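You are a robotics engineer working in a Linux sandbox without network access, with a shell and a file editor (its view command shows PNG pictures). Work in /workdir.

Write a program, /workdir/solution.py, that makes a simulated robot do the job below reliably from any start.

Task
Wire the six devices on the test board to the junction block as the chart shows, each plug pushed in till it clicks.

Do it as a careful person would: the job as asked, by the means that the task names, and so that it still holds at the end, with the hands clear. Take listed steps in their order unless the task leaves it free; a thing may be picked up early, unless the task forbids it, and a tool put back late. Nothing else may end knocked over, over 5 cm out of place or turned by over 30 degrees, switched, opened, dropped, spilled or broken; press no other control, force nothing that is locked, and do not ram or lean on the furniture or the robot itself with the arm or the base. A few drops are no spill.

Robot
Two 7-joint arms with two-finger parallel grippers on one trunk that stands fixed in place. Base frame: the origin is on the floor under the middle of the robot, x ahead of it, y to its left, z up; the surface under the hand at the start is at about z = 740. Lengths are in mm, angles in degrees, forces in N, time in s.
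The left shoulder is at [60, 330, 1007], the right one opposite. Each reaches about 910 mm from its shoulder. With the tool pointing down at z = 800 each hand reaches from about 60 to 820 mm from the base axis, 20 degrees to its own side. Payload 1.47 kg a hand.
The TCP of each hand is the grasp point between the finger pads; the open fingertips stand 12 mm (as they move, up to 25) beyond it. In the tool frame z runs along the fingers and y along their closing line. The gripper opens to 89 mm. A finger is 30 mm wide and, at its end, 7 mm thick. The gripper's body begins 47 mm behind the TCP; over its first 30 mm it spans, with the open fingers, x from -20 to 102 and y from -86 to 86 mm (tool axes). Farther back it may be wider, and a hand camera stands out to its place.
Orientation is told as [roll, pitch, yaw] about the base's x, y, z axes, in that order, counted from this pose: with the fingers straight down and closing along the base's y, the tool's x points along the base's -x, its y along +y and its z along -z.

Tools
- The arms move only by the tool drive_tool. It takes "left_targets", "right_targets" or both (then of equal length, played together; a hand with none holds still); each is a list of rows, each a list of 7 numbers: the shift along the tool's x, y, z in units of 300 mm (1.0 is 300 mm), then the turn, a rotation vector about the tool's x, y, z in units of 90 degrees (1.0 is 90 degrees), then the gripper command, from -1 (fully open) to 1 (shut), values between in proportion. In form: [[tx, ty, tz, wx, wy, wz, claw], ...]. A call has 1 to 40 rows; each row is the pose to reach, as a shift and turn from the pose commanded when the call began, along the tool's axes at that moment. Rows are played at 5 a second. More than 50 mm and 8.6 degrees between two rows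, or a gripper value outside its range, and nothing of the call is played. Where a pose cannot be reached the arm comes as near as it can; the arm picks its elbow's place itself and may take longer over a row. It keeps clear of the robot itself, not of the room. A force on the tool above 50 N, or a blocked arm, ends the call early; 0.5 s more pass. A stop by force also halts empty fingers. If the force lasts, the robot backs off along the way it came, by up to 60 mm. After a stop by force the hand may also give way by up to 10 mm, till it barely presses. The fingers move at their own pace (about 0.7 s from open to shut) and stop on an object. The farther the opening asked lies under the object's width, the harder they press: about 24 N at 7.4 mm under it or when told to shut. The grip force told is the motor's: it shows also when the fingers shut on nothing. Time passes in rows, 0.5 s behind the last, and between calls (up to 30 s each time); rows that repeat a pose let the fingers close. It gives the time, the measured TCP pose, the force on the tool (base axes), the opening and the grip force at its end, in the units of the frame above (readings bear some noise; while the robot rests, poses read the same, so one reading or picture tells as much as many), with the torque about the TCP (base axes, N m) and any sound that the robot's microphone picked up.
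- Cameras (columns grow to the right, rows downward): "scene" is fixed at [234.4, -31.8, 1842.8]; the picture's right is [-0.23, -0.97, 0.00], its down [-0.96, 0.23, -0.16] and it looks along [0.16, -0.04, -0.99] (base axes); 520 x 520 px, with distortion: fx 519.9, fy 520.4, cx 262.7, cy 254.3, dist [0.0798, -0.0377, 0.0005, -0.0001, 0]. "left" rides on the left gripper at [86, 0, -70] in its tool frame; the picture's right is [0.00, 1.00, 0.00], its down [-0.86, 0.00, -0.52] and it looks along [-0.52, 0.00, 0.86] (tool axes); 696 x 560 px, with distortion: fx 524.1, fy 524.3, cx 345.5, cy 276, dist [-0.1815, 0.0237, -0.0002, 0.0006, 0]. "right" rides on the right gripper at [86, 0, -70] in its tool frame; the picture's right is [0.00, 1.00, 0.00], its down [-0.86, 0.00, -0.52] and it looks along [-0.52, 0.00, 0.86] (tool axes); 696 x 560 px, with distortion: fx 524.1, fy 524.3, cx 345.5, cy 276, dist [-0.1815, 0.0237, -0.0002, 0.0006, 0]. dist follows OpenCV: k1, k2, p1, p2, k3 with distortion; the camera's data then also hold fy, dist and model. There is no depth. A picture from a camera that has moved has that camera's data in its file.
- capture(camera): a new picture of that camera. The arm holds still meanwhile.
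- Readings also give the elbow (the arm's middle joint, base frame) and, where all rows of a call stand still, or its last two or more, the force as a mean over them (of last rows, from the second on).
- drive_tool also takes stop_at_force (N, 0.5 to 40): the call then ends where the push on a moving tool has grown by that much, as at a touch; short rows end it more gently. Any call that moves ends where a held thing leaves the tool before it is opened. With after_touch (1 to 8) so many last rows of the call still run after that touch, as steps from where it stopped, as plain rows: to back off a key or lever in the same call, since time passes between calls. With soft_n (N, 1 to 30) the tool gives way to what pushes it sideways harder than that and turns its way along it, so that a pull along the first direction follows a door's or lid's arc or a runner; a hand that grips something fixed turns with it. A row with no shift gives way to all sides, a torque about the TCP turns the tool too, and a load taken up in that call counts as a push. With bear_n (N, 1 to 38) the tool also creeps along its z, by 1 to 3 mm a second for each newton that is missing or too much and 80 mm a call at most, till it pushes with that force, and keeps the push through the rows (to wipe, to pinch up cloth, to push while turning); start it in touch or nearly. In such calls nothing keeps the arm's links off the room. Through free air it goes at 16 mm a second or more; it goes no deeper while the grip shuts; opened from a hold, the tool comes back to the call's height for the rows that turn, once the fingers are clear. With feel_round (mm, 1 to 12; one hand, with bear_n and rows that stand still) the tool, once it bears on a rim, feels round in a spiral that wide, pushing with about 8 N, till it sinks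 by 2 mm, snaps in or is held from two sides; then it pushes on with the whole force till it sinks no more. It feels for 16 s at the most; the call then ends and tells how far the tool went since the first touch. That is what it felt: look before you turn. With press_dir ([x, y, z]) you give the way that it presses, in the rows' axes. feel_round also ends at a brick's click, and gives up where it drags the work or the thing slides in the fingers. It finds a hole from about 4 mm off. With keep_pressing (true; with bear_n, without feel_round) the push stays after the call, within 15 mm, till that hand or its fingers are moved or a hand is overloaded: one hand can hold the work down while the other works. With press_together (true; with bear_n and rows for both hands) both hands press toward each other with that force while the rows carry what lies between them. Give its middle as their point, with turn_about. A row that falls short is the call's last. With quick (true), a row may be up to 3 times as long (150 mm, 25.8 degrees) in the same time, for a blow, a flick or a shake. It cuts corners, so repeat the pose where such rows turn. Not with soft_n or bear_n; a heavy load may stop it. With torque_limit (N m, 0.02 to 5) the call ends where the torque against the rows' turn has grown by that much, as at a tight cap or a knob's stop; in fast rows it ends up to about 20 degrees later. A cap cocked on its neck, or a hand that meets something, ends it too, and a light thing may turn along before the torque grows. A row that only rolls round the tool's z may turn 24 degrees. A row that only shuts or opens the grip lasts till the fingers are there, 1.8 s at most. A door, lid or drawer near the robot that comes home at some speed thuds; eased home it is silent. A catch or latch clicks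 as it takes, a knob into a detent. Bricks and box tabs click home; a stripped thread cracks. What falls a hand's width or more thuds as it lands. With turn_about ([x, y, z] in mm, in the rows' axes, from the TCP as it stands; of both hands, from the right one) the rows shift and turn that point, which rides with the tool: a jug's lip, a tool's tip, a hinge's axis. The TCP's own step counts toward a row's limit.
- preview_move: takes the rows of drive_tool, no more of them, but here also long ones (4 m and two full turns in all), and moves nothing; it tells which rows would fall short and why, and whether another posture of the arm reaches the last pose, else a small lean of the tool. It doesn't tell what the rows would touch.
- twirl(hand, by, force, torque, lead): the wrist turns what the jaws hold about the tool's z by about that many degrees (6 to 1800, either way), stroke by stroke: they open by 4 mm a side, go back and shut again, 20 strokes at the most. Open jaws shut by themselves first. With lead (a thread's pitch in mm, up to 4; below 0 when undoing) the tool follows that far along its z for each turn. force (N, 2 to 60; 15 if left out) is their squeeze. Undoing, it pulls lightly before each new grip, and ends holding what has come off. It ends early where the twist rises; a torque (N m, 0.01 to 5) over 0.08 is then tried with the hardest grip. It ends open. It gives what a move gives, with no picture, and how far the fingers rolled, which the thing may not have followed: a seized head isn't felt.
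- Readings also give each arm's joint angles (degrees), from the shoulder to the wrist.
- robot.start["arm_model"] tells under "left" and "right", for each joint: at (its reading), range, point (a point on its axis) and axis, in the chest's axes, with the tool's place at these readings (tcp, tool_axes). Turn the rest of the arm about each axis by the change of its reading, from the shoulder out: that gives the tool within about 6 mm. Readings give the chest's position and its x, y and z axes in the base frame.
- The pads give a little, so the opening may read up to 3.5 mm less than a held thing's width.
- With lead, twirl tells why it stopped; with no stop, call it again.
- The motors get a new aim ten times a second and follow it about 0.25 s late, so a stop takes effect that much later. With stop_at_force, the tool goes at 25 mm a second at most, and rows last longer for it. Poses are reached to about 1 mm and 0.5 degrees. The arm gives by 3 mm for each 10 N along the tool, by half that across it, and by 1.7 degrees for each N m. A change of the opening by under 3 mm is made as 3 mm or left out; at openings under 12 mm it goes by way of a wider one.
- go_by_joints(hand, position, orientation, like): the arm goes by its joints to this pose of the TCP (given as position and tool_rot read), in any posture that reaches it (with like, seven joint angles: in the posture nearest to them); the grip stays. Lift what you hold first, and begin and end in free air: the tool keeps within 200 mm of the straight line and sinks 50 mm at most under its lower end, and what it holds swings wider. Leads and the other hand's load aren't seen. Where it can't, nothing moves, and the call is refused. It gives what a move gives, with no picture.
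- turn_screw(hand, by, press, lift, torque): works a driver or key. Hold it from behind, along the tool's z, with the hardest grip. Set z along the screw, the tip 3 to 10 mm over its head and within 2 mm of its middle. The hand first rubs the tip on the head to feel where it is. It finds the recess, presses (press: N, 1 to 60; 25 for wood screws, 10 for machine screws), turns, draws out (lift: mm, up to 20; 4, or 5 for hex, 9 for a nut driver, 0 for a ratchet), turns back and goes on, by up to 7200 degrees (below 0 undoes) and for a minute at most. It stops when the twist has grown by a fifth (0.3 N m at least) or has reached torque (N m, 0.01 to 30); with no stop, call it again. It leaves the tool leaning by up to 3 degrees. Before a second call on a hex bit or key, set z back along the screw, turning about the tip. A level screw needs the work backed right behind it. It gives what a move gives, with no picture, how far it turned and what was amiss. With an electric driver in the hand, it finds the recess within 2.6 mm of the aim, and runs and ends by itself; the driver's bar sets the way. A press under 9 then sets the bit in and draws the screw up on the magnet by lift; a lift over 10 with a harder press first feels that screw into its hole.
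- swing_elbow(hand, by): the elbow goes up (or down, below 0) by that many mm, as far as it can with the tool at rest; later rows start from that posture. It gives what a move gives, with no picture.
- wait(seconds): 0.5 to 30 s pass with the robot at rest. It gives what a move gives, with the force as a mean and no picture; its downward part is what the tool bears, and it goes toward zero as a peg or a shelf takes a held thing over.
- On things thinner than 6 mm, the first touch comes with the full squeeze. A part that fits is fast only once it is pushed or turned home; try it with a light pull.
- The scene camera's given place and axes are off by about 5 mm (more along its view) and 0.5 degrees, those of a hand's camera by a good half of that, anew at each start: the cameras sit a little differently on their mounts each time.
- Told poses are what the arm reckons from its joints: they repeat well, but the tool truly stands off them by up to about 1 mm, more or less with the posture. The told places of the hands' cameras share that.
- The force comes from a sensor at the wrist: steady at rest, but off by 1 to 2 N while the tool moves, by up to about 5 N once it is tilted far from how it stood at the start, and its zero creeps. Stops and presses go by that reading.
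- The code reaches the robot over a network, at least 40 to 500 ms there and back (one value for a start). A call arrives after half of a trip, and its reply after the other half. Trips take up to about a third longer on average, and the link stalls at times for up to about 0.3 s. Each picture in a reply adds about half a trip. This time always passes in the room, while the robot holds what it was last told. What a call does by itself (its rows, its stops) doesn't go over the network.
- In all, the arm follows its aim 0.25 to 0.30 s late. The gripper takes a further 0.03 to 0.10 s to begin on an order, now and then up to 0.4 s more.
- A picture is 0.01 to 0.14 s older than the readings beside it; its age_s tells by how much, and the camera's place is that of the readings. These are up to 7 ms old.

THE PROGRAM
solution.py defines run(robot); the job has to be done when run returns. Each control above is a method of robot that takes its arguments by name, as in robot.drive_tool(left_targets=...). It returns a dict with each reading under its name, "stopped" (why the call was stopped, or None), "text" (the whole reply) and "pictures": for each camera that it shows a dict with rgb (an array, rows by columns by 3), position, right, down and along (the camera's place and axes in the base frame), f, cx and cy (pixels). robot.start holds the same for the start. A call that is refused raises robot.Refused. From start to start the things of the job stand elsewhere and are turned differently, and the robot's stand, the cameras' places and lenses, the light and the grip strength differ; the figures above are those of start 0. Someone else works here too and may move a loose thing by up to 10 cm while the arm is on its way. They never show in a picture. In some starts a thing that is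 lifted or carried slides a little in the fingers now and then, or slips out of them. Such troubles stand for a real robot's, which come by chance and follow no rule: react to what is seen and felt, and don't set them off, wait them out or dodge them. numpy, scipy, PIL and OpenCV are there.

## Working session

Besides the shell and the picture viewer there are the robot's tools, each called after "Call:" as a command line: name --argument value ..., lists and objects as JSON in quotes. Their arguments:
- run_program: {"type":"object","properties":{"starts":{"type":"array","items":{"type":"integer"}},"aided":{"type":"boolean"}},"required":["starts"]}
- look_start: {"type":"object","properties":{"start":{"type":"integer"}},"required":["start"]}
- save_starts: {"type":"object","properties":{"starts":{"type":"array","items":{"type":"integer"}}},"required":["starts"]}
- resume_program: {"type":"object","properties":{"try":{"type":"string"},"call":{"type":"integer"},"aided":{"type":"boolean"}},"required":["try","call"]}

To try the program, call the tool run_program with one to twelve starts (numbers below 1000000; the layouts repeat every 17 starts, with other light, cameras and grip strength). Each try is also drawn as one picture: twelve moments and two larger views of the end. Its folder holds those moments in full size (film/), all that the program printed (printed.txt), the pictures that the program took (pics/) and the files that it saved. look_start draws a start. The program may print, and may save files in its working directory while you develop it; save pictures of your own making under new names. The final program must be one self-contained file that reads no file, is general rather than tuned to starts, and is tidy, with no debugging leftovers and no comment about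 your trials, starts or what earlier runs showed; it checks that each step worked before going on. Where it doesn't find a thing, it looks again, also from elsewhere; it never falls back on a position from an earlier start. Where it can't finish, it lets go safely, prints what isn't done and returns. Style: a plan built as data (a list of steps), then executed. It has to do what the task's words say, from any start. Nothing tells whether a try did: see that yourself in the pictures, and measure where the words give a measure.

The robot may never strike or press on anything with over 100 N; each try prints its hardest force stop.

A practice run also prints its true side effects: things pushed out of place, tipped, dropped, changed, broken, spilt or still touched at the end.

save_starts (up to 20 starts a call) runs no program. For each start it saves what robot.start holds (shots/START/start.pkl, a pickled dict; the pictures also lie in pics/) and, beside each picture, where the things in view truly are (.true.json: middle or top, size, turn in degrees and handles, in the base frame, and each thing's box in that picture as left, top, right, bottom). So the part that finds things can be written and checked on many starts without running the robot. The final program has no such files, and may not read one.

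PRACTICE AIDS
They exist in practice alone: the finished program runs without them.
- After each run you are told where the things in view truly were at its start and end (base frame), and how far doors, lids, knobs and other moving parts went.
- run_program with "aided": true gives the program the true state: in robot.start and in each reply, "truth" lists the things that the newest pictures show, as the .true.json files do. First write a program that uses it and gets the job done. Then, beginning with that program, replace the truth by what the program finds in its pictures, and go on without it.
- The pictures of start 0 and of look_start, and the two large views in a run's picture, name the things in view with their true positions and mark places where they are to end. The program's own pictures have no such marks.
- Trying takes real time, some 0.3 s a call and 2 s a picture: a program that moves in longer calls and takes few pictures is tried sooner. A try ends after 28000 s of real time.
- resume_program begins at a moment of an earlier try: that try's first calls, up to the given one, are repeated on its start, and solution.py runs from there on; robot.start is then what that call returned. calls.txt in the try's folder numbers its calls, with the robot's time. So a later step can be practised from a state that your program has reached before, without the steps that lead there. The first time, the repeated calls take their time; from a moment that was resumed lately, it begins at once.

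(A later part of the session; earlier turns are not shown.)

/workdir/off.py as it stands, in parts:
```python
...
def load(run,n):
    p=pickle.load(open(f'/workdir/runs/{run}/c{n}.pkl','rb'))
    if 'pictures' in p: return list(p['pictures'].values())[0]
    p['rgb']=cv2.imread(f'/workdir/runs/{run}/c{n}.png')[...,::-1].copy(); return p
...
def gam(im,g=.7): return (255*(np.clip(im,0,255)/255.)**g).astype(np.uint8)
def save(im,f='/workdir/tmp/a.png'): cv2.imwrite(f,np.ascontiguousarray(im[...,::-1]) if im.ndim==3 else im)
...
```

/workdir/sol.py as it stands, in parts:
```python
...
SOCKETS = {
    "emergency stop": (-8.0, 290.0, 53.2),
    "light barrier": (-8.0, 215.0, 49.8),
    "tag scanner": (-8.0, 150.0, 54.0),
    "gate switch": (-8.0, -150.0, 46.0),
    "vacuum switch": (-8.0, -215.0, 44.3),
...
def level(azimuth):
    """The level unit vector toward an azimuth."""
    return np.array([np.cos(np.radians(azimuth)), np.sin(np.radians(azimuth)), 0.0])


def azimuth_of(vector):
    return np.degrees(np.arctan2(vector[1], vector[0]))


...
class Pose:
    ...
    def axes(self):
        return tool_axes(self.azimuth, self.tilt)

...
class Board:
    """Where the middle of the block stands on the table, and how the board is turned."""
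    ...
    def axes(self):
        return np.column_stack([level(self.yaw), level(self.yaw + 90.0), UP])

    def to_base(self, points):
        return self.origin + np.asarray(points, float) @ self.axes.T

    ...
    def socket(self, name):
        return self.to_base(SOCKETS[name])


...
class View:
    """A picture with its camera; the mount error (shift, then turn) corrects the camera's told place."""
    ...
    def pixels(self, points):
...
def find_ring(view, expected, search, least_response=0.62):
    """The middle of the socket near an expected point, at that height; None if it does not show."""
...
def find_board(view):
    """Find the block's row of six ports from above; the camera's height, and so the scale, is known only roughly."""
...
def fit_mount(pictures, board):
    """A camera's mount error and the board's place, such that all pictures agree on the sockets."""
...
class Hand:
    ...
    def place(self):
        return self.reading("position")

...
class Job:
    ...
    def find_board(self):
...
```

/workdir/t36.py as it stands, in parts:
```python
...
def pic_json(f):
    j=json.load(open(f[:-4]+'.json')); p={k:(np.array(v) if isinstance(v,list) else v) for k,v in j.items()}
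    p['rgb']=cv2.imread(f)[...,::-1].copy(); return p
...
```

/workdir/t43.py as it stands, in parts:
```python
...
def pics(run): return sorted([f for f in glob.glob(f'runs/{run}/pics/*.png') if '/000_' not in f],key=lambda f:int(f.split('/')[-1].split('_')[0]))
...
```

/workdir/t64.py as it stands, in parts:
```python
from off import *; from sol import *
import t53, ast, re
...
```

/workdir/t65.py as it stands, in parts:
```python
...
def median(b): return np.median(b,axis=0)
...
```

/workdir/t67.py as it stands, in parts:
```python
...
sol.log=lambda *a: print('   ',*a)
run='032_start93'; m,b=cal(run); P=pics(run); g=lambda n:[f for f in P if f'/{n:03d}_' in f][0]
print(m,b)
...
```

View /workdir/tmp/a.png

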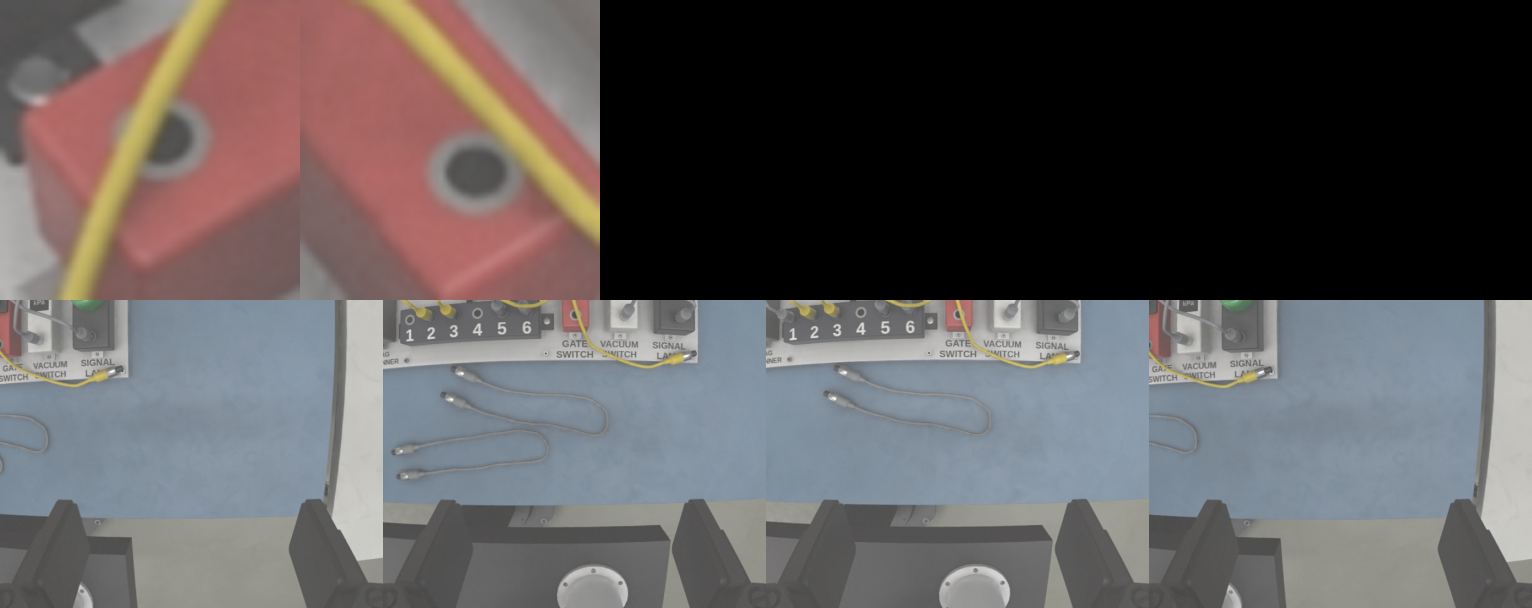

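```bash
cd /workdir; export OMP_NUM_THREADS=1; cat > t68.py <<'E'
from t43 import *
import sol,os
def both(run):
    ps=[pic_json(f) for f in pics(run)[:12]]; k=0
    while (b:=find_board(View(ps[k]))) is None: k+=1
    mr,br=fit_mount(ps[k+1:k+5],b); ml,bl=fit_mount(ps[k+5:k+9],br)
    return ps[k+1:k+5],mr,br,ps[k+5:k+9],ml,bl,b
if __name__=='__main__':
  for s in range(93,103):
    run=f'032_start{s}'; pr,mr,br,pl,ml,bl,b0=both(run)
    print(s,'R',mr.round(1),br.origin.round(1),round(br.yaw,2),'L',ml.round(1),bl.origin.round(1),round(bl.yaw,2),'first',b0.origin[:2],b0.yaw)
    if s==93:
        ims=[]
        for p in pr:
            v=View(p,mr); im=gam(v.rgb).copy(); r={n:find_ring(v,br.socket(n),4.) for n in SOCKETS}
            print({n:(x-br.socket(n)).round(1)[:2].tolist() for n,x in r.items() if x is not None})
            for n in SOCKETS:
                x,y=v.pixels(br.socket(n))
                if abs(x)<2000 and abs(y)<2000: cv2.circle(im,(int(x),int(y)),3,(255,0,255) if r[n] is not None else (255,0,0),1)
            ims.append(im)
        save(np.vstack([np.hstack(ims[:2]),np.hstack(ims[2:])]))
E
python3 t68.py
```

```text
93 R [-3.6  1.6 -5.6 -0.   0.8 -0.4] [ 515.5 -150.2  741.6] 0.14 L [-1.2 -0.2  3.   0.2  0.1  0.1] [ 517.1 -149.9  740. ] 0.09 first [ 517. -147.] -1.0
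{'gate switch': [0.4, 0.1], 'port 2': [-0.5, 0.4], 'port 3': [-0.4, 0.3], 'port 4': [-0.2, 0.2], 'port 5': [-0.0, 0.1], 'port 6': [0.1, 0.1]}
{'gate switch': [0.7, 0.4], 'vacuum switch': [1.1, 0.5], 'port 4': [0.3, 0.3], 'port 5': [0.4, 0.4], 'port 6': [0.5, 0.4]}
{'gate switch': [-0.1, 0.0], 'vacuum switch': [-0.0, 0.2], 'signal lamp': [-0.1, -0.1], 'port 6': [-0.2, -0.4]}
{'gate switch': [-0.2, -0.3], 'vacuum switch': [-0.5, -0.9], 'port 3': [0.0, -1.1], 'port 4': [-0.1, -0.7], 'port 5': [-0.1, -0.4], 'port 6': [-0.2, -0.3]}
94 R [-0.9  0.7  2.2  0.2  0.3 -0. ] [668.4 -51.  739.9] 0.0 L [ 1.1  3.2 -0.2 -0.2  0.   0. ] [667.8 -50.4 740.5] -0.17 first [668. -51.] -1.0
95 R [-2.2 -0.2 -7.3 -0.1  0.2  0.1] [ 517.  -100.3  739.7] 0.01 L [ 1.8  3.6 -1.4 -0.1 -0.  -0.2] [518.1 -99.3 739.7] 0.23 first [ 518. -100.] 0.0
96 R [-0.5  2.1  0.1  0.1 -0.2 -0.1] [ 568.3 -149.3  738.8] 0.01 L [-0.8  1.4  4.2  0.1 -0.1 -0.1] [ 568.  -149.6  740.4] 0.0 first [ 570. -152.] -1.0
97 R [ 4.4 -1.2 -6.8  0.2  0.1  0.1] [568.7   0.5 740.6] -0.15 L [ 2.2 -1.4 -0.9 -0.2  0.  -0.1] [567.9   0.8 739.9] -0.01 first [566.   5.] -1.0
98 R [-0.8  0.6 -0.9  0.2  0.   0.3] [ 518.9 -100.7  740. ] -0.09 L [ 1.8 -2.7  3.1 -0.1  0.1 -0.2] [518.5 -99.8 740.4] -0.01 first [ 518. -102.] -1.0
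99 R [ 2.1  3.1  1.3 -0.1 -0.2  0. ] [ 568.2 -148.1  739.8] 0.08 L [ 0.6 -0.7 -1.7  0.   0.2 -0.8] [ 568.  -148.9  740. ] 0.12 first [ 572. -148.] 0.0
100 R [ 0.  -1.2 -2.8 -0.1  0.3 -0.3] [517.9   0.2 739.4] -0.18 L [ 1.3 -0.5  0.3  0.2  0.3 -0.2] [517.6   0.7 739.7] 0.17 first [517.   2.] -1.0
101 R [ 4.  -3.3  0.5  0.3 -0.  -0. ] [617.9 -49.9 738.8] 0.09 L [ 1.4  0.5  3.3  0.  -0.1 -0. ] [617.7 -50.  738.9] 0.1 first [612. -45.] -1.0
102 R [-2.8  2.   3.7 -0.1 -0.3 -0.3] [ 569.4 -150.5  740.3] 0.08 L [ 1.2 -0.2  2.9 -0.1  0.  -0.2] [ 569.3 -149.7  740.7] 0.23 first [ 570. -157.] 0.0
```

View /workdir/tmp/a.png

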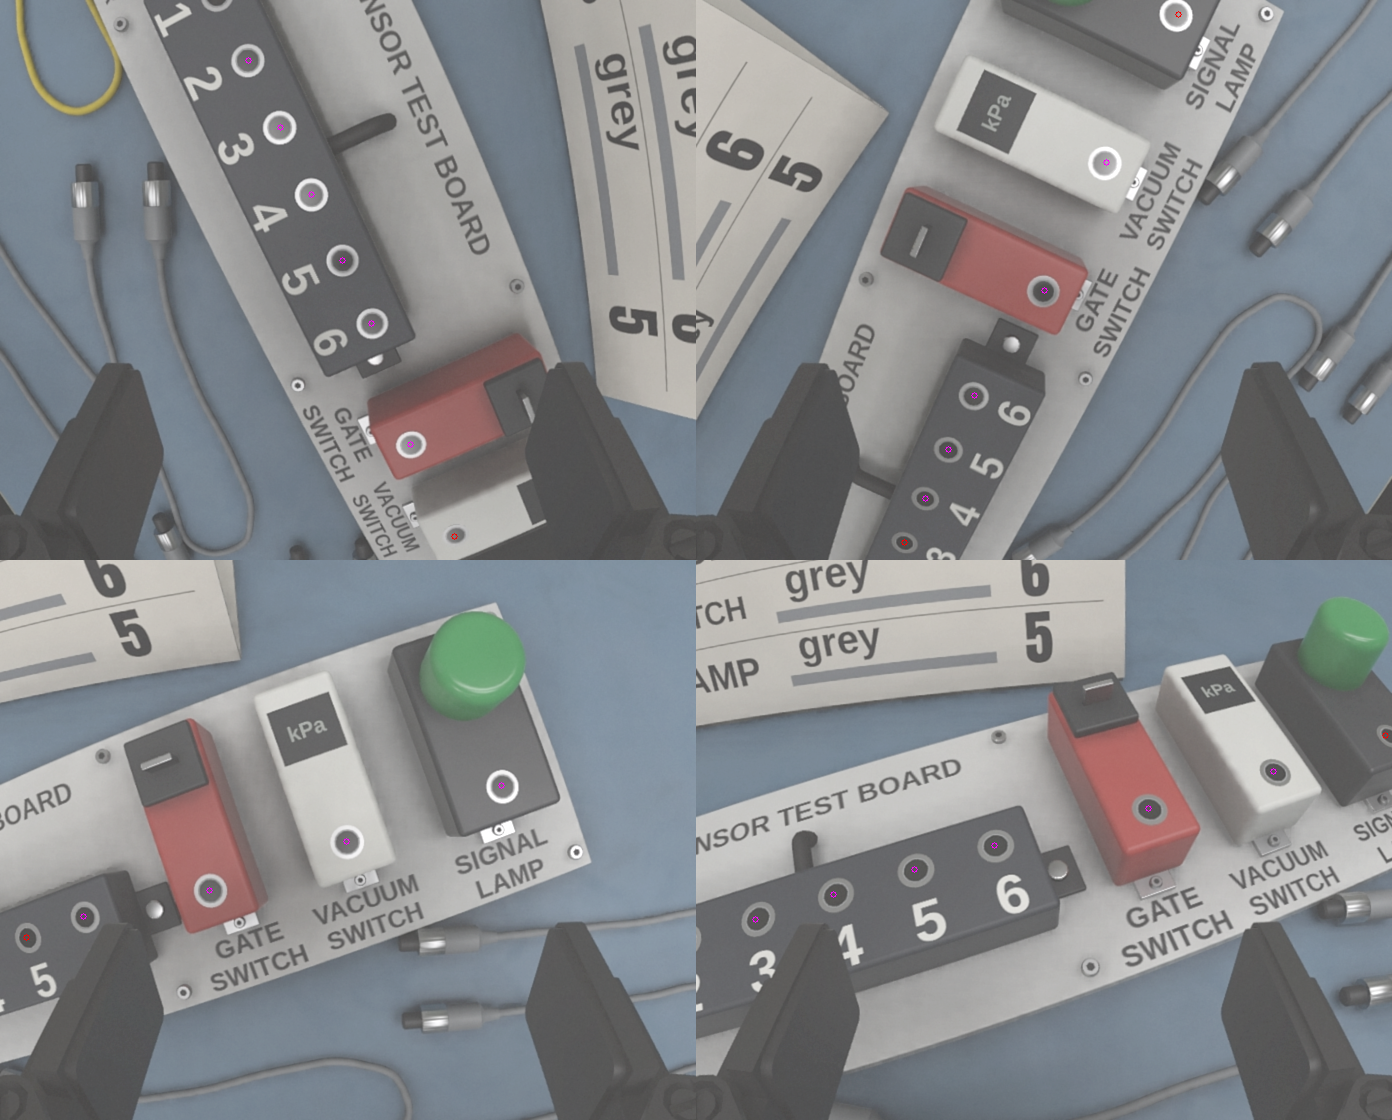

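```bash
cd /workdir; export OMP_NUM_THREADS=1; nproc; ls runs | sed 's/_start.*//' | uniq -c | tail -12; cat > t69.py <<'E'
# gather ring sightings for the calibration pictures and for all later pictures of each hand
from t43 import *
from multiprocessing import Pool
def one(run):
    fs=pics(run); ps=[pic_json(f) for f in fs]; k=0
    while (b:=find_board(View(ps[k]))) is None: k+=1
    out={}
    for side,sl in (('right',slice(k+1,k+5)),('left',slice(k+5,k+9))):
        m,b=fit_mount(ps[sl],b)
        def sight(p,search):
            v=View(p,m); r={n:find_ring(v,b.socket(n),search,0.75 if search>4 else .62) for n in SOCKETS}
            return {n:v.pixels(x) for n,x in r.items() if x is not None}
        strip=lambda p:{**p,'rgb':np.zeros((560,696,0))}
        out[side]=dict(m=m,b=(b.origin,b.yaw),cal=[(strip(p),sight(p,4.)) for p in ps[sl]],
            rest=[(strip(p),s,f) for f,p in list(zip(fs,ps))[k+9:] if side in f and (s:=sight(p,6.))])
    return run,out
runs=[f'023_start{s}' for s in range(50,60)]+[f'026_start{s}' for s in range(60,70)]+[f'028_start{s}' for s in range(70,80)]+[f'032_start{s}' for s in range(93,103)]
with Pool(4) as p: pickle.dump(dict(p.map(one,runs)),open('tmp/sight.pk','wb'))
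E
time timeout 560 python3 t69.py; ls -la tmp/sight.pk
```

```text
1
      1 021
      8 022
     10 023
      1 024
      4 025
     10 026
      1 027
     10 028
      1 029
      6 030
      6 031
     10 032
-rw-r--r-- 1 agent agent 1271335 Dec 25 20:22 tmp/sight.pk
real	1m23.390s
user	2m40.470s
sys	0m3.167s
```

```bash
cd /workdir; export OMP_NUM_THREADS=1; cat > t70.py <<'E'
from off import *; from sol import *
D=pickle.load(open('tmp/sight.pk','rb'))
def fit(data,m0,b0,sp=(.4,.08),sm=(2.,2.,4.,.25,.25,.25),sz=.7,px=.15,fixed=None):
    n=len(data); sp=np.repeat(sp,3)
    def res(v):
        b=Board(v[6:9],v[9]); out=[]
        for i,(p,s,*_) in enumerate(data):
            vw=View(p,v[:6]+sp*v[10+6*i:16+6*i]); out.append((vw.pixels(b.to_base([SOCKETS[k] for k in s]))-np.array(list(s.values()))).ravel()/px)
        pri=(v[6:10]-fixed)/[.7,.7,.5,.1] if fixed is not None else [(v[8]-740)/sz]
        return np.concatenate(out+[v[:6]/sm,v[10:],pri])
    r=least_squares(res,np.concatenate([m0,b0[0],[b0[1]],np.zeros(6*n)]),loss='soft_l1',f_scale=2.,max_nfev=25)
    return r.x[:6],(r.x[6:9],r.x[9]),r.x[10:].reshape(-1,6)*sp,r
def true_board(o): return np.array([round((o[0]-18)/50)*50+18,round(o[1]/50)*50,740.,0.])
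if __name__=='__main__':
  rows={}
  for run,d in D.items():
    for side,e in d.items():
        t=true_board(e['b'][0]); rows.setdefault('old',[]).append([*(e['b'][0]-t[:3]),e['b'][1],*e['m']])
        for name,kw in dict(a={},noz=dict(sz=50.),z15=dict(sz=1.5),loose=dict(sm=(10,10,10,1,1,1)),big=dict(sp=(.7,.15))).items():
            m,b,pe,r=fit(e['cal'],e['m'],e['b'],**kw); rows.setdefault(name,[]).append([*(b[0]-t[:3]),b[1],*m])
            if name=='a': rows.setdefault('pe',[]).extend(pe.tolist())
            if run=='032_start93' and side=='right': print(name,m.round(2),(b[0]-t[:3]).round(1))
  for k,v in rows.items():
    v=np.array(v); print(k,'mean',v.mean(0).round(2),'\n   sd',v.std(0).round(2),'\n   max',np.abs(v).max(0).round(2))
E
sed -i 's/^from off/import numpy as np; np.set_printoptions(suppress=True,linewidth=200)\nfrom off/' t70.py; time python3 t70.py
```

```text
a [-0.78  0.96 -4.3  -0.09  0.28 -0.02] [-1.4 -0.8  0.3]
noz [-0.78  0.99 -4.9  -0.08  0.27 -0.02] [-1.5 -0.7  1. ]
z15 [-0.78  0.98 -4.64 -0.08  0.28 -0.02] [-1.5 -0.8  0.7]
loose [-0.94  0.93 -4.38 -0.11  0.32  0.02] [-1.4 -0.7  0.4]
big [-0.63  0.88 -4.05 -0.07  0.27  0.01] [-1.3 -1.1  0.1]
old mean [ 0.03  0.16 -0.16 -0.01  0.19  0.51 -0.38 -0.03 -0.01  0.01] 
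   sd [0.77 0.82 0.69 0.11 2.07 1.89 3.26 0.18 0.23 0.22] 
   max [2.53 2.12 3.07 0.32 5.67 5.11 9.82 0.52 0.79 0.77]
a mean [ 0.02  0.17 -0.05  0.01 -0.02  0.45 -0.46 -0.03  0.03 -0.  ] 
   sd [0.79 0.79 0.22 0.12 1.88 1.79 3.32 0.17 0.18 0.12] 
   max [ 1.63  2.11  0.61  0.31  4.96  4.95 12.62  0.4   0.39  0.33]
pe mean [ 0.    0.   -0.04 -0.    0.   -0.  ] 
   sd [0.11 0.1  0.74 0.02 0.02 0.04] 
   max [ 0.49  0.36 12.96  0.1   0.14  0.21]
noz mean [ 0.03  0.17 -0.19  0.01 -0.03  0.44 -0.33 -0.03  0.03 -0.01] 
   sd [0.79 0.79 0.77 0.11 1.87 1.79 3.11 0.17 0.18 0.12] 
   max [1.62 2.12 4.5  0.31 4.96 4.95 8.36 0.4  0.39 0.33]
z15 mean [ 0.03  0.17 -0.1   0.01 -0.02  0.45 -0.41 -0.03  0.03 -0.  ] 
   sd [0.79 0.79 0.44 0.11 1.88 1.79 3.26 0.17 0.18 0.12] 
   max [ 1.62  2.12  1.19  0.31  4.96  4.95 12.01  0.4   0.39  0.33]
loose mean [-0.01  0.17 -0.04  0.01 -0.03  0.46 -0.47 -0.03  0.04 -0.  ] 
   sd [0.78 0.8  0.21 0.1  1.95 1.84 3.36 0.18 0.19 0.17] 
   max [ 1.71  2.17  0.63  0.24  5.18  5.02 12.74  0.43  0.42  0.49]
big mean [ 0.07  0.17 -0.04  0.01 -0.04  0.43 -0.49 -0.03  0.04 -0.01] 
   sd [0.86 0.78 0.14 0.16 1.76 1.73 3.29 0.15 0.17 0.11] 
   max [ 2.6   1.89  0.82  0.69  4.61  4.83 12.58  0.39  0.38  0.61]
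real	0m24.722s
user	0m24.647s
sys	0m0.052s
```

```bash
cd /workdir; export OMP_NUM_THREADS=1; cat > t71.py <<'E'
from t70 import *
allpe=[]
for run,d in D.items():
    for side,e in d.items():
        t=true_board(e['b'][0]); m,b,pe,r=fit(e['cal'],e['m'],e['b']); allpe.append(pe)
        if np.abs(pe[:,:3]).max()>.6 or np.abs(pe[:,3:]).max()>.13 or abs(e['b'][0][2]-740)>1.3:
            print(run,side,'old',e['m'].round(1),(e['b'][0]-t[:3]).round(1),'new',m.round(1),(b[0]-t[:3]).round(1),'cost',round(r.cost),[len(s) for _,s in e['cal']],[p.get('age_s') for p,_ in e['cal']]); print(pe.round(2).tolist())
print(np.percentile(np.abs(allpe),90,axis=0).round(2))
E
python3 t71.py; head -30 runs/032_start93/calls.txt | tr '\n' ';'
```

```text
023_start54 right old [ 1.8 -0.7  2.5  0.1 -0.2  0.1] [ 1.1 -1.8 -1.5] new [ 0.  -0.2  1.3  0.2  0.1 -0.1] [ 0.2 -1.4 -0.4] cost 7 [6, 5, 4, 6] [0.038, 0.053, 0.048, 0.041]
[[-0.26, -0.05, -0.23, 0.05, -0.04, -0.08], [-0.08, 0.25, -0.07, -0.06, -0.02, -0.01], [0.15, -0.04, -0.05, -0.0, 0.0, 0.02], [0.19, -0.15, 0.38, 0.03, 0.08, 0.05]]
023_start55 left old [-0.9  3.6  1.6  0.1  0.6  0.2] [-0.3  0.9 -1.3] new [ 0.1  3.3  0.6 -0.   0.3 -0. ] [ 0.1  1.  -0.5] cost 22 [6, 5, 5, 6] [0.107, 0.1, 0.123, 0.101]
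[[0.07, 0.03, -0.24, 0.01, 0.02, 0.0], [0.16, 0.15, -0.08, 0.01, 0.01, -0.03], [0.12, 0.2, 0.31, -0.06, 0.04, 0.09], [-0.38, -0.29, 0.02, 0.03, -0.05, -0.06]]
023_start57 right old [ 0.  -0.3 -9.8 -0.2 -0.  -0.4] [ 0.2 -0.8 -3.1] new [  0.7   0.2 -12.6  -0.2  -0.1  -0.1] [ 1.3 -0.9 -0.2] cost 6 [8, 6, 5, 2] [0.026, 0.036, 0.035, 0.028]
[[0.1, -0.05, 0.01, 0.01, 0.01, 0.0], [-0.04, -0.01, -0.16, -0.01, -0.01, 0.0], [-0.06, -0.0, 0.16, -0.01, -0.01, -0.01], [0.03, 0.07, -0.08, -0.01, 0.0, -0.0]]
023_start57 left old [-0.1  1.5  1.5 -0.1 -0.1  0.1] [ 0.1 -0.5 -0.2] new [-0.5  1.2  1.5 -0.1  0.   0.1] [ 0.4 -0.7 -0.3] cost 88 [3, 7, 6, 5] [0.053, 0.054, 0.052, 0.046]
[[0.29, -0.31, -12.96, 0.02, -0.05, -0.21], [-0.38, 0.22, 0.16, 0.03, -0.04, 0.03], [0.08, 0.12, 0.14, -0.04, 0.03, 0.05], [-0.02, 0.0, 0.7, -0.01, 0.06, 0.07]]
026_start65 right old [ 5.7  1.4 -4.7  0.1  0.  -0. ] [ 0.8 -1.   1.5] new [ 4.2  0.9 -3.9 -0.   0.3 -0.1] [ 0.7 -1.   0.6] cost 9 [6, 5, 4, 6] [0.129, 0.098, 0.105, 0.126]
[[0.11, -0.13, 0.12, 0.02, 0.01, 0.02], [-0.06, -0.07, -0.13, 0.0, -0.02, 0.04], [-0.08, -0.1, 0.05, 0.01, -0.0, -0.03], [0.14, 0.36, -0.08, -0.04, 0.04, -0.05]]
026_start67 left old [ 1.1  3.5  2.   0.   0.1 -0. ] [ 1.3  0.5 -1.7] new [ 1.6  3.2  1.  -0.1 -0.  -0. ] [ 1.3  0.5 -0.5] cost 9 [6, 5, 4, 6] [0.107, 0.085, 0.079, 0.104]
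[[0.03, 0.13, 0.09, -0.02, 0.0, 0.05], [0.17, 0.23, 0.02, -0.01, 0.02, -0.03], [-0.03, 0.04, 0.18, -0.01, -0.01, 0.01], [-0.1, -0.32, -0.29, 0.04, -0.02, -0.03]]
028_start73 left old [ 0.9 -1.1  0.7 -0.1 -0.2  0.5] [-0.6  0.5 -0.1] new [-1.3 -1.   0.8 -0.1  0.2  0.1] [ 0.8  0.9 -0.2] cost 16 [6, 5, 4, 6] [0.046, 0.041, 0.027, 0.043]
[[-0.26, 0.12, 0.39, -0.04, -0.06, -0.01], [-0.19, -0.05, -0.09, 0.04, -0.0, -0.12], [-0.03, 0.14, 0.21, -0.04, -0.03, 0.08], [0.49, -0.26, -0.57, 0.03, 0.14, 0.04]]
028_start75 right old [ 1.   0.1 -2.5 -0.1 -0.1  0.1] [-0.5 -1.2 -1.5] new [ 1.5  0.2 -3.2 -0.1 -0.2  0.1] [-0.5 -1.  -0.6] cost 5 [6, 5, 4, 6] [0.041, 0.038, 0.034, 0.045]
[[-0.03, 0.05, 0.01, 0.0, 0.0, -0.05], [-0.09, 0.23, 0.05, -0.04, -0.01, -0.01], [0.21, -0.0, 0.14, -0.01, 0.0, 0.01], [-0.04, -0.27, -0.23, 0.03, -0.02, 0.05]]
028_start78 right old [ 1.7  4.7 -1.4  0.1  0.  -0.5] [ 0.9 -0.2  1.5] new [ 0.5  4.2 -0.5  0.   0.4 -0.2] [ 1.6 -0.4  0.5] cost 11 [6, 5, 4, 6] [0.035, 0.032, 0.025, 0.022]
[[0.15, -0.08, 0.08, 0.02, 0.01, 0.07], [-0.08, -0.2, -0.19, 0.03, -0.03, 0.07], [-0.16, 0.16, 0.11, -0.02, 0.02, -0.06], [0.11, 0.24, -0.01, -0.02, 0.02, -0.1]]
032_start93 right old [-3.6  1.6 -5.6 -0.   0.8 -0.4] [-2.5 -0.2  1.6] new [-0.8  1.  -4.3 -0.1  0.3 -0. ] [-1.4 -0.8  0.3] cost 12 [6, 5, 4, 6] [0.041, 0.024, 0.037, 0.031]
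[[0.25, 0.05, 0.3, -0.09, 0.06, 0.12], [0.14, -0.25, -0.11, 0.1, 0.04, 0.07], [-0.04, 0.04, 0.01, 0.0, 0.01, -0.04], [-0.41, 0.18, -0.23, -0.01, -0.09, -0.17]]
[[0.12 0.13 0.27 0.04 0.02 0.05]
 [0.15 0.15 0.17 0.04 0.02 0.06]
 [0.15 0.16 0.31 0.03 0.04 0.07]
 [0.23 0.21 0.27 0.03 0.05 0.06]]
1 3.2 s go_by_joints;2 6.2 s go_by_joints;3 6.2 s capture;4 12.2 s go_by_joints;5 13.0 s drive_tool;6 13.1 s capture;7 17.8 s drive_tool;8 17.8 s capture;9 20.3 s drive_tool;10 20.4 s capture;11 22.3 s drive_tool;12 22.4 s capture;13 24.2 s drive_tool;14 27.9 s go_by_joints;15 30.0 s go_by_joints;16 30.9 s drive_tool;17 30.9 s capture;18 35.6 s drive_tool;19 35.6 s capture;20 38.1 s drive_tool;21 38.2 s capture;22 40.9 s drive_tool;23 40.9 s capture;24 42.7 s drive_tool;25 44.1 s go_by_joints;26 44.2 s capture;27 47.6 s go_by_joints;28 47.6 s capture;29 50.8 s go_by_joints;30 50.9 s capture;
```

```bash
cd /workdir; export OMP_NUM_THREADS=1; cat > t72.py <<'E'
from t70 import *
def offs(e,m,b):
    B=Board(*b); out=[]
    for p,s,f in e['rest']:
        v=View(p,m); tilt=np.degrees(np.arccos(-v.axes[2,2]))
        for k,px in s.items():
            c=B.socket(k); d=np.linalg.norm(c-v.place)
            J=np.column_stack([v.pixels(c+u)-v.pixels(c) for u in (level(0),level(90))]); o=np.linalg.solve(J,px-v.pixels(c))
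            if np.linalg.norm(o)<6: out.append((d,tilt,*o))
    return np.array(out)
V=dict(a={},noz=dict(sz=50.),z15=dict(sz=1.5),z3=dict(sz=.3),big=dict(sp=(.7,.15)),small=dict(sp=(.25,.06)))
res={k:[] for k in ('old',*V)}; names=[]
for run,d in D.items():
    for side,e in d.items():
        names.append(run+side[0])
        for k in res:
            m,b=(e['m'],e['b']) if k=='old' else fit(e['cal'],e['m'],e['b'],**V[k])[:2]
            o=offs(e,m,b); near=o[o[:,0]<215]; far=o[o[:,0]>300]
            res[k].append([np.linalg.norm(np.median(x[:,2:],axis=0)) if len(x) else np.nan for x in (near,far)]+[np.median(np.linalg.norm(near[:,2:],axis=1))])
for k,v in res.items():
    v=np.array(v); print(k,'rms',np.sqrt(np.nanmean(v**2,0)).round(2),'max',np.nanmax(v,0).round(2),[names[i] for i in np.argsort(-v[:,2])[:4]],np.sort(v[:,2])[::-1][:6].round(1),v[names.index('032_start93r')].round(2))
E
python3 t72.py
```

```text
old rms [0.56 0.9  0.6 ] max [2.71 4.08 2.69] ['023_start57r', '032_start93r', '026_start65r', '028_start78r'] [2.7 2.1 1.3 1.3 1.2 1. ] [2.03 4.08 2.06]
a rms [0.39 0.77 0.44] max [1.9  4.78 1.98] ['032_start93r', '028_start73l', '026_start65r', '028_start70l'] [2.  1.1 0.7 0.7 0.6 0.6] [1.9  4.78 1.98]
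noz rms [0.56 0.78 0.6 ] max [3.14 4.83 3.17] ['023_start57r', '032_start93r', '026_start65r', '028_start73l'] [3.2 2.2 1.3 1.  0.9 0.9] [2.07 4.83 2.17]
z15 rms [0.4  0.77 0.45] max [1.99 4.81 2.09] ['032_start93r', '028_start73l', '026_start65r', '028_start78r'] [2.1 1.1 1.  0.8 0.7 0.7] [1.99 4.81 2.09]
z3 rms [0.42 0.77 0.46] max [1.85 4.77 1.91] ['032_start93r', '028_start73l', '023_start57r', '028_start78r'] [1.9 1.1 0.8 0.7 0.6 0.6] [1.85 4.77 1.91]
big rms [0.45 1.02 0.5 ] max [1.76 5.18 1.84] ['032_start93r', '023_start57l', '028_start73l', '023_start54r'] [1.8 1.7 1.2 0.7 0.6 0.6] [1.76 5.18 1.84]
small rms [0.41 0.75 0.45] max [2.02 4.87 2.13] ['032_start93r', '028_start73l', '026_start65r', '028_start70l'] [2.1 1.2 0.9 0.7 0.7 0.6] [2.02 4.87 2.13]
```

```bash
cd /workdir; export OMP_NUM_THREADS=1; cat > t73.py <<'E'
from t70 import *
e=D['032_start93']['right']; m,b=fit(e['cal'],e['m'],e['b'])[:2]; B=Board(*b)
for p,s,*f in e['cal']+e['rest']:
    v=View(p,m); os_=[]
    for k,px in s.items():
        c=B.socket(k); J=np.column_stack([v.pixels(c+u)-v.pixels(c) for u in (level(0),level(90))]); os_.append((k[:1]+k[-1],np.linalg.solve(J,px-v.pixels(c)).round(1).tolist(),(px-v.pixels(c)).round(1).tolist()))
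    print(f and f[0][-13:-10],v.place.round(),round(np.degrees(np.arccos(-v.axes[2,2]))),round(azimuth_of(v.axes[:,0])+90),os_[:3])
m2,b2,pe,r=fit([x for x in e['rest']][:14],m,b,fixed=true_board(b[0])); print(m,b,'\n',m2,b2)
E
python3 t73.py | cut -c1-170; python3 - <<'E'
import cv2,numpy as np
ims=[cv2.imread(f'/workdir/runs/032_start93/film/{f}') for f in ('00_0s.png','01_36s.png','02_97s.png')]
cv2.imwrite('/workdir/tmp/a.png',np.hstack(ims))
E
```

```text
[] [ 534. -166. 1024.] 11 65 [('gh', [-0.0, 0.7], [-0.6, -1.0]), ('p2', [-0.5, 0.9], [-1.7, -1.2]), ('p3', [-0.4, 0.7], [-1.5, -1.1])]
[] [ 534. -349. 1024.] 11 -65 [('gh', [-0.1, 0.7], [-0.5, 1.4]), ('vh', [0.1, 0.8], [-1.0, 1.4]), ('p4', [-0.2, 1.0], [-0.3, 1.5])]
[] [ 512. -365. 1018.] 0 -20 [('gh', [0.1, -0.0], [-0.1, -0.2]), ('vh', [0.1, -0.0], [-0.0, -0.1]), ('sp', [-0.1, 0.0], [0.0, 0.1])]
[] [ 417. -220.  972.] 28 -20 [('gh', [-0.1, -0.8], [1.8, -0.3]), ('vh', [-0.4, -0.7], [1.7, 0.4]), ('p3', [0.4, -0.9], [1.9, -1.5])]
042 [ 400. -289. 1176.] 11 0 [('sp', [-1.1, 6.2], [-7.8, 0.9])]
044 [ 431. -570. 1175.] 11 0 [('vh', [1.2, 4.9], [-5.7, -1.1]), ('sp', [1.5, 4.4], [-5.7, -1.7])]
048 [ 387. -434. 1027.] 11 255 [('gh', [0.2, 1.4], [0.6, 2.2]), ('sp', [-0.4, 1.5], [1.6, 2.8])]
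067 [ 454. -410.  971.] 39 -30 [('sp', [-0.3, -1.3], [3.6, -1.0])]
096 [ 457. -181.  968.] 38 -20 [('gh', [-2.7, -0.7], [5.0, 5.0]), ('p5', [-2.6, -1.4], [6.2, 5.3])]
106 [ 457. -180.  968.] 39 -20 [('gh', [-2.5, -0.7], [4.7, 4.6]), ('p5', [-2.5, -1.5], [6.2, 4.8])]
122 [ 431. -569. 1177.] 11 0 [('vh', [1.5, 5.0], [-5.8, -1.4])]
124 [ 400. -289. 1176.] 11 0 [('p1', [-2.9, 6.3], [-7.1, 4.4])]
196 [ 431. -569. 1176.] 11 0 [('vh', [1.3, 5.4], [-6.4, -1.1])]
214 [ 386. -403. 1027.] 11 241 [('gh', [-0.2, 1.3], [1.7, 1.7]), ('vh', [-0.5, 1.2], [2.1, 1.5])]
231 [ 454. -336.  971.] 39 -30 [('vh', [-0.6, -1.1], [3.5, -0.1])]
261 [ 457. -214.  967.] 39 -20 [('gh', [-1.9, -1.2], [5.1, 3.2]), ('p6', [-1.7, -1.6], [5.6, 2.8])]
270 [ 457. -214.  968.] 39 -20 [('gh', [-1.8, -1.3], [5.3, 2.9]), ('p6', [-1.7, -1.6], [5.8, 2.6])]
281 [ 458. -213.  967.] 39 -20 [('gh', [-1.5, -1.3], [4.8, 2.2]), ('p6', [-1.3, -1.6], [5.4, 1.8])]
295 [ 457. -213.  967.] 39 -20 [('gh', [-1.7, -1.3], [5.1, 2.8]), ('p6', [-1.6, -1.6], [5.6, 2.4])]
306 [ 457. -214.  967.] 39 -20 [('gh', [-1.4, -1.2], [4.4, 2.2]), ('p6', [-1.2, -1.5], [5.0, 1.7])]
319 [ 458. -213.  968.] 39 -20 [('gh', [-1.4, -1.3], [4.7, 2.0]), ('p6', [-1.2, -1.5], [5.0, 1.6])]
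333 [ 458. -214.  968.] 39 -20 [('gh', [-1.3, -1.2], [4.5, 1.8]), ('p6', [-1.1, -1.5], [4.9, 1.3])]
384 [ 455. -334.  972.] 39 -30 [('vh', [-0.6, -1.3], [4.0, -0.3])]
405 [ 456. -213.  967.] 39 -20 [('gh', [-1.7, -1.0], [4.6, 2.9]), ('p4', [-0.8, -1.9], [5.5, 0.8]), ('p6', [-1.6, -1.4], [5.2, 2.7])]
444 [ 457. -213.  967.] 38 -20 [('gh', [-1.8, -1.2], [5.0, 3.1]), ('vh', [-2.1, -0.9], [4.5, 3.4]), ('p4', [-0.9, -2.0], [5.9, 1.0])]
480 [ 453. -335.  972.] 39 -30 [('vh', [3.0, 1.8], [-8.4, -4.6])]
558 [ 453. -269.  973.] 39 -30 [('gh', [-0.6, -1.2], [3.8, -0.2])]
567 [ 454. -269.  973.] 39 -30 [('gh', [-0.4, -1.2], [3.5, -0.6])]
578 [ 454. -269.  973.] 39 -30 [('gh', [-0.6, -1.2], [3.8, -0.2])]
591 [ 454. -270.  973.] 39 -30 [('gh', [-0.7, -1.2], [3.7, 0.1])]
601 [ 453. -270.  973.] 39 -30 [('gh', [-0.8, -1.0], [3.4, 0.4])]
623 [ 374.   10. 1027.] 11 -45 [('lr', [-1.7, -0.6], [3.0, 1.2])]
633 [ 455. -268.  973.] 38 -30 [('gh', [-1.8, -0.9], [4.5, 2.9])]
645 [ 453. -268.  973.] 39 -30 [('gh', [-1.7, -1.1], [5.1, 2.5])]
655 [ 454. -268.  973.] 39 -30 [('gh', [-1.5, -1.1], [4.6, 2.2])]
670 [ 400. -289. 1176.] 11 0 [('p1', [-2.8, 6.0], [-6.8, 4.3])]
799 [ 338. -154. 1127.] 24 -35 [('gh', [-4.5, 0.6], [2.9, 4.4])]
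[-0.78  0.96 -4.3  -0.09  0.28 -0.02] (array([ 516.56, -150.79,  740.34]), np.float64(-0.14531045063502715)) 
 [-5.01  0.12 -4.48 -0.21  1.23 -0.06] (array([ 515.98, -150.56,  740.87]), np.float64(-0.2870915272651918))
```

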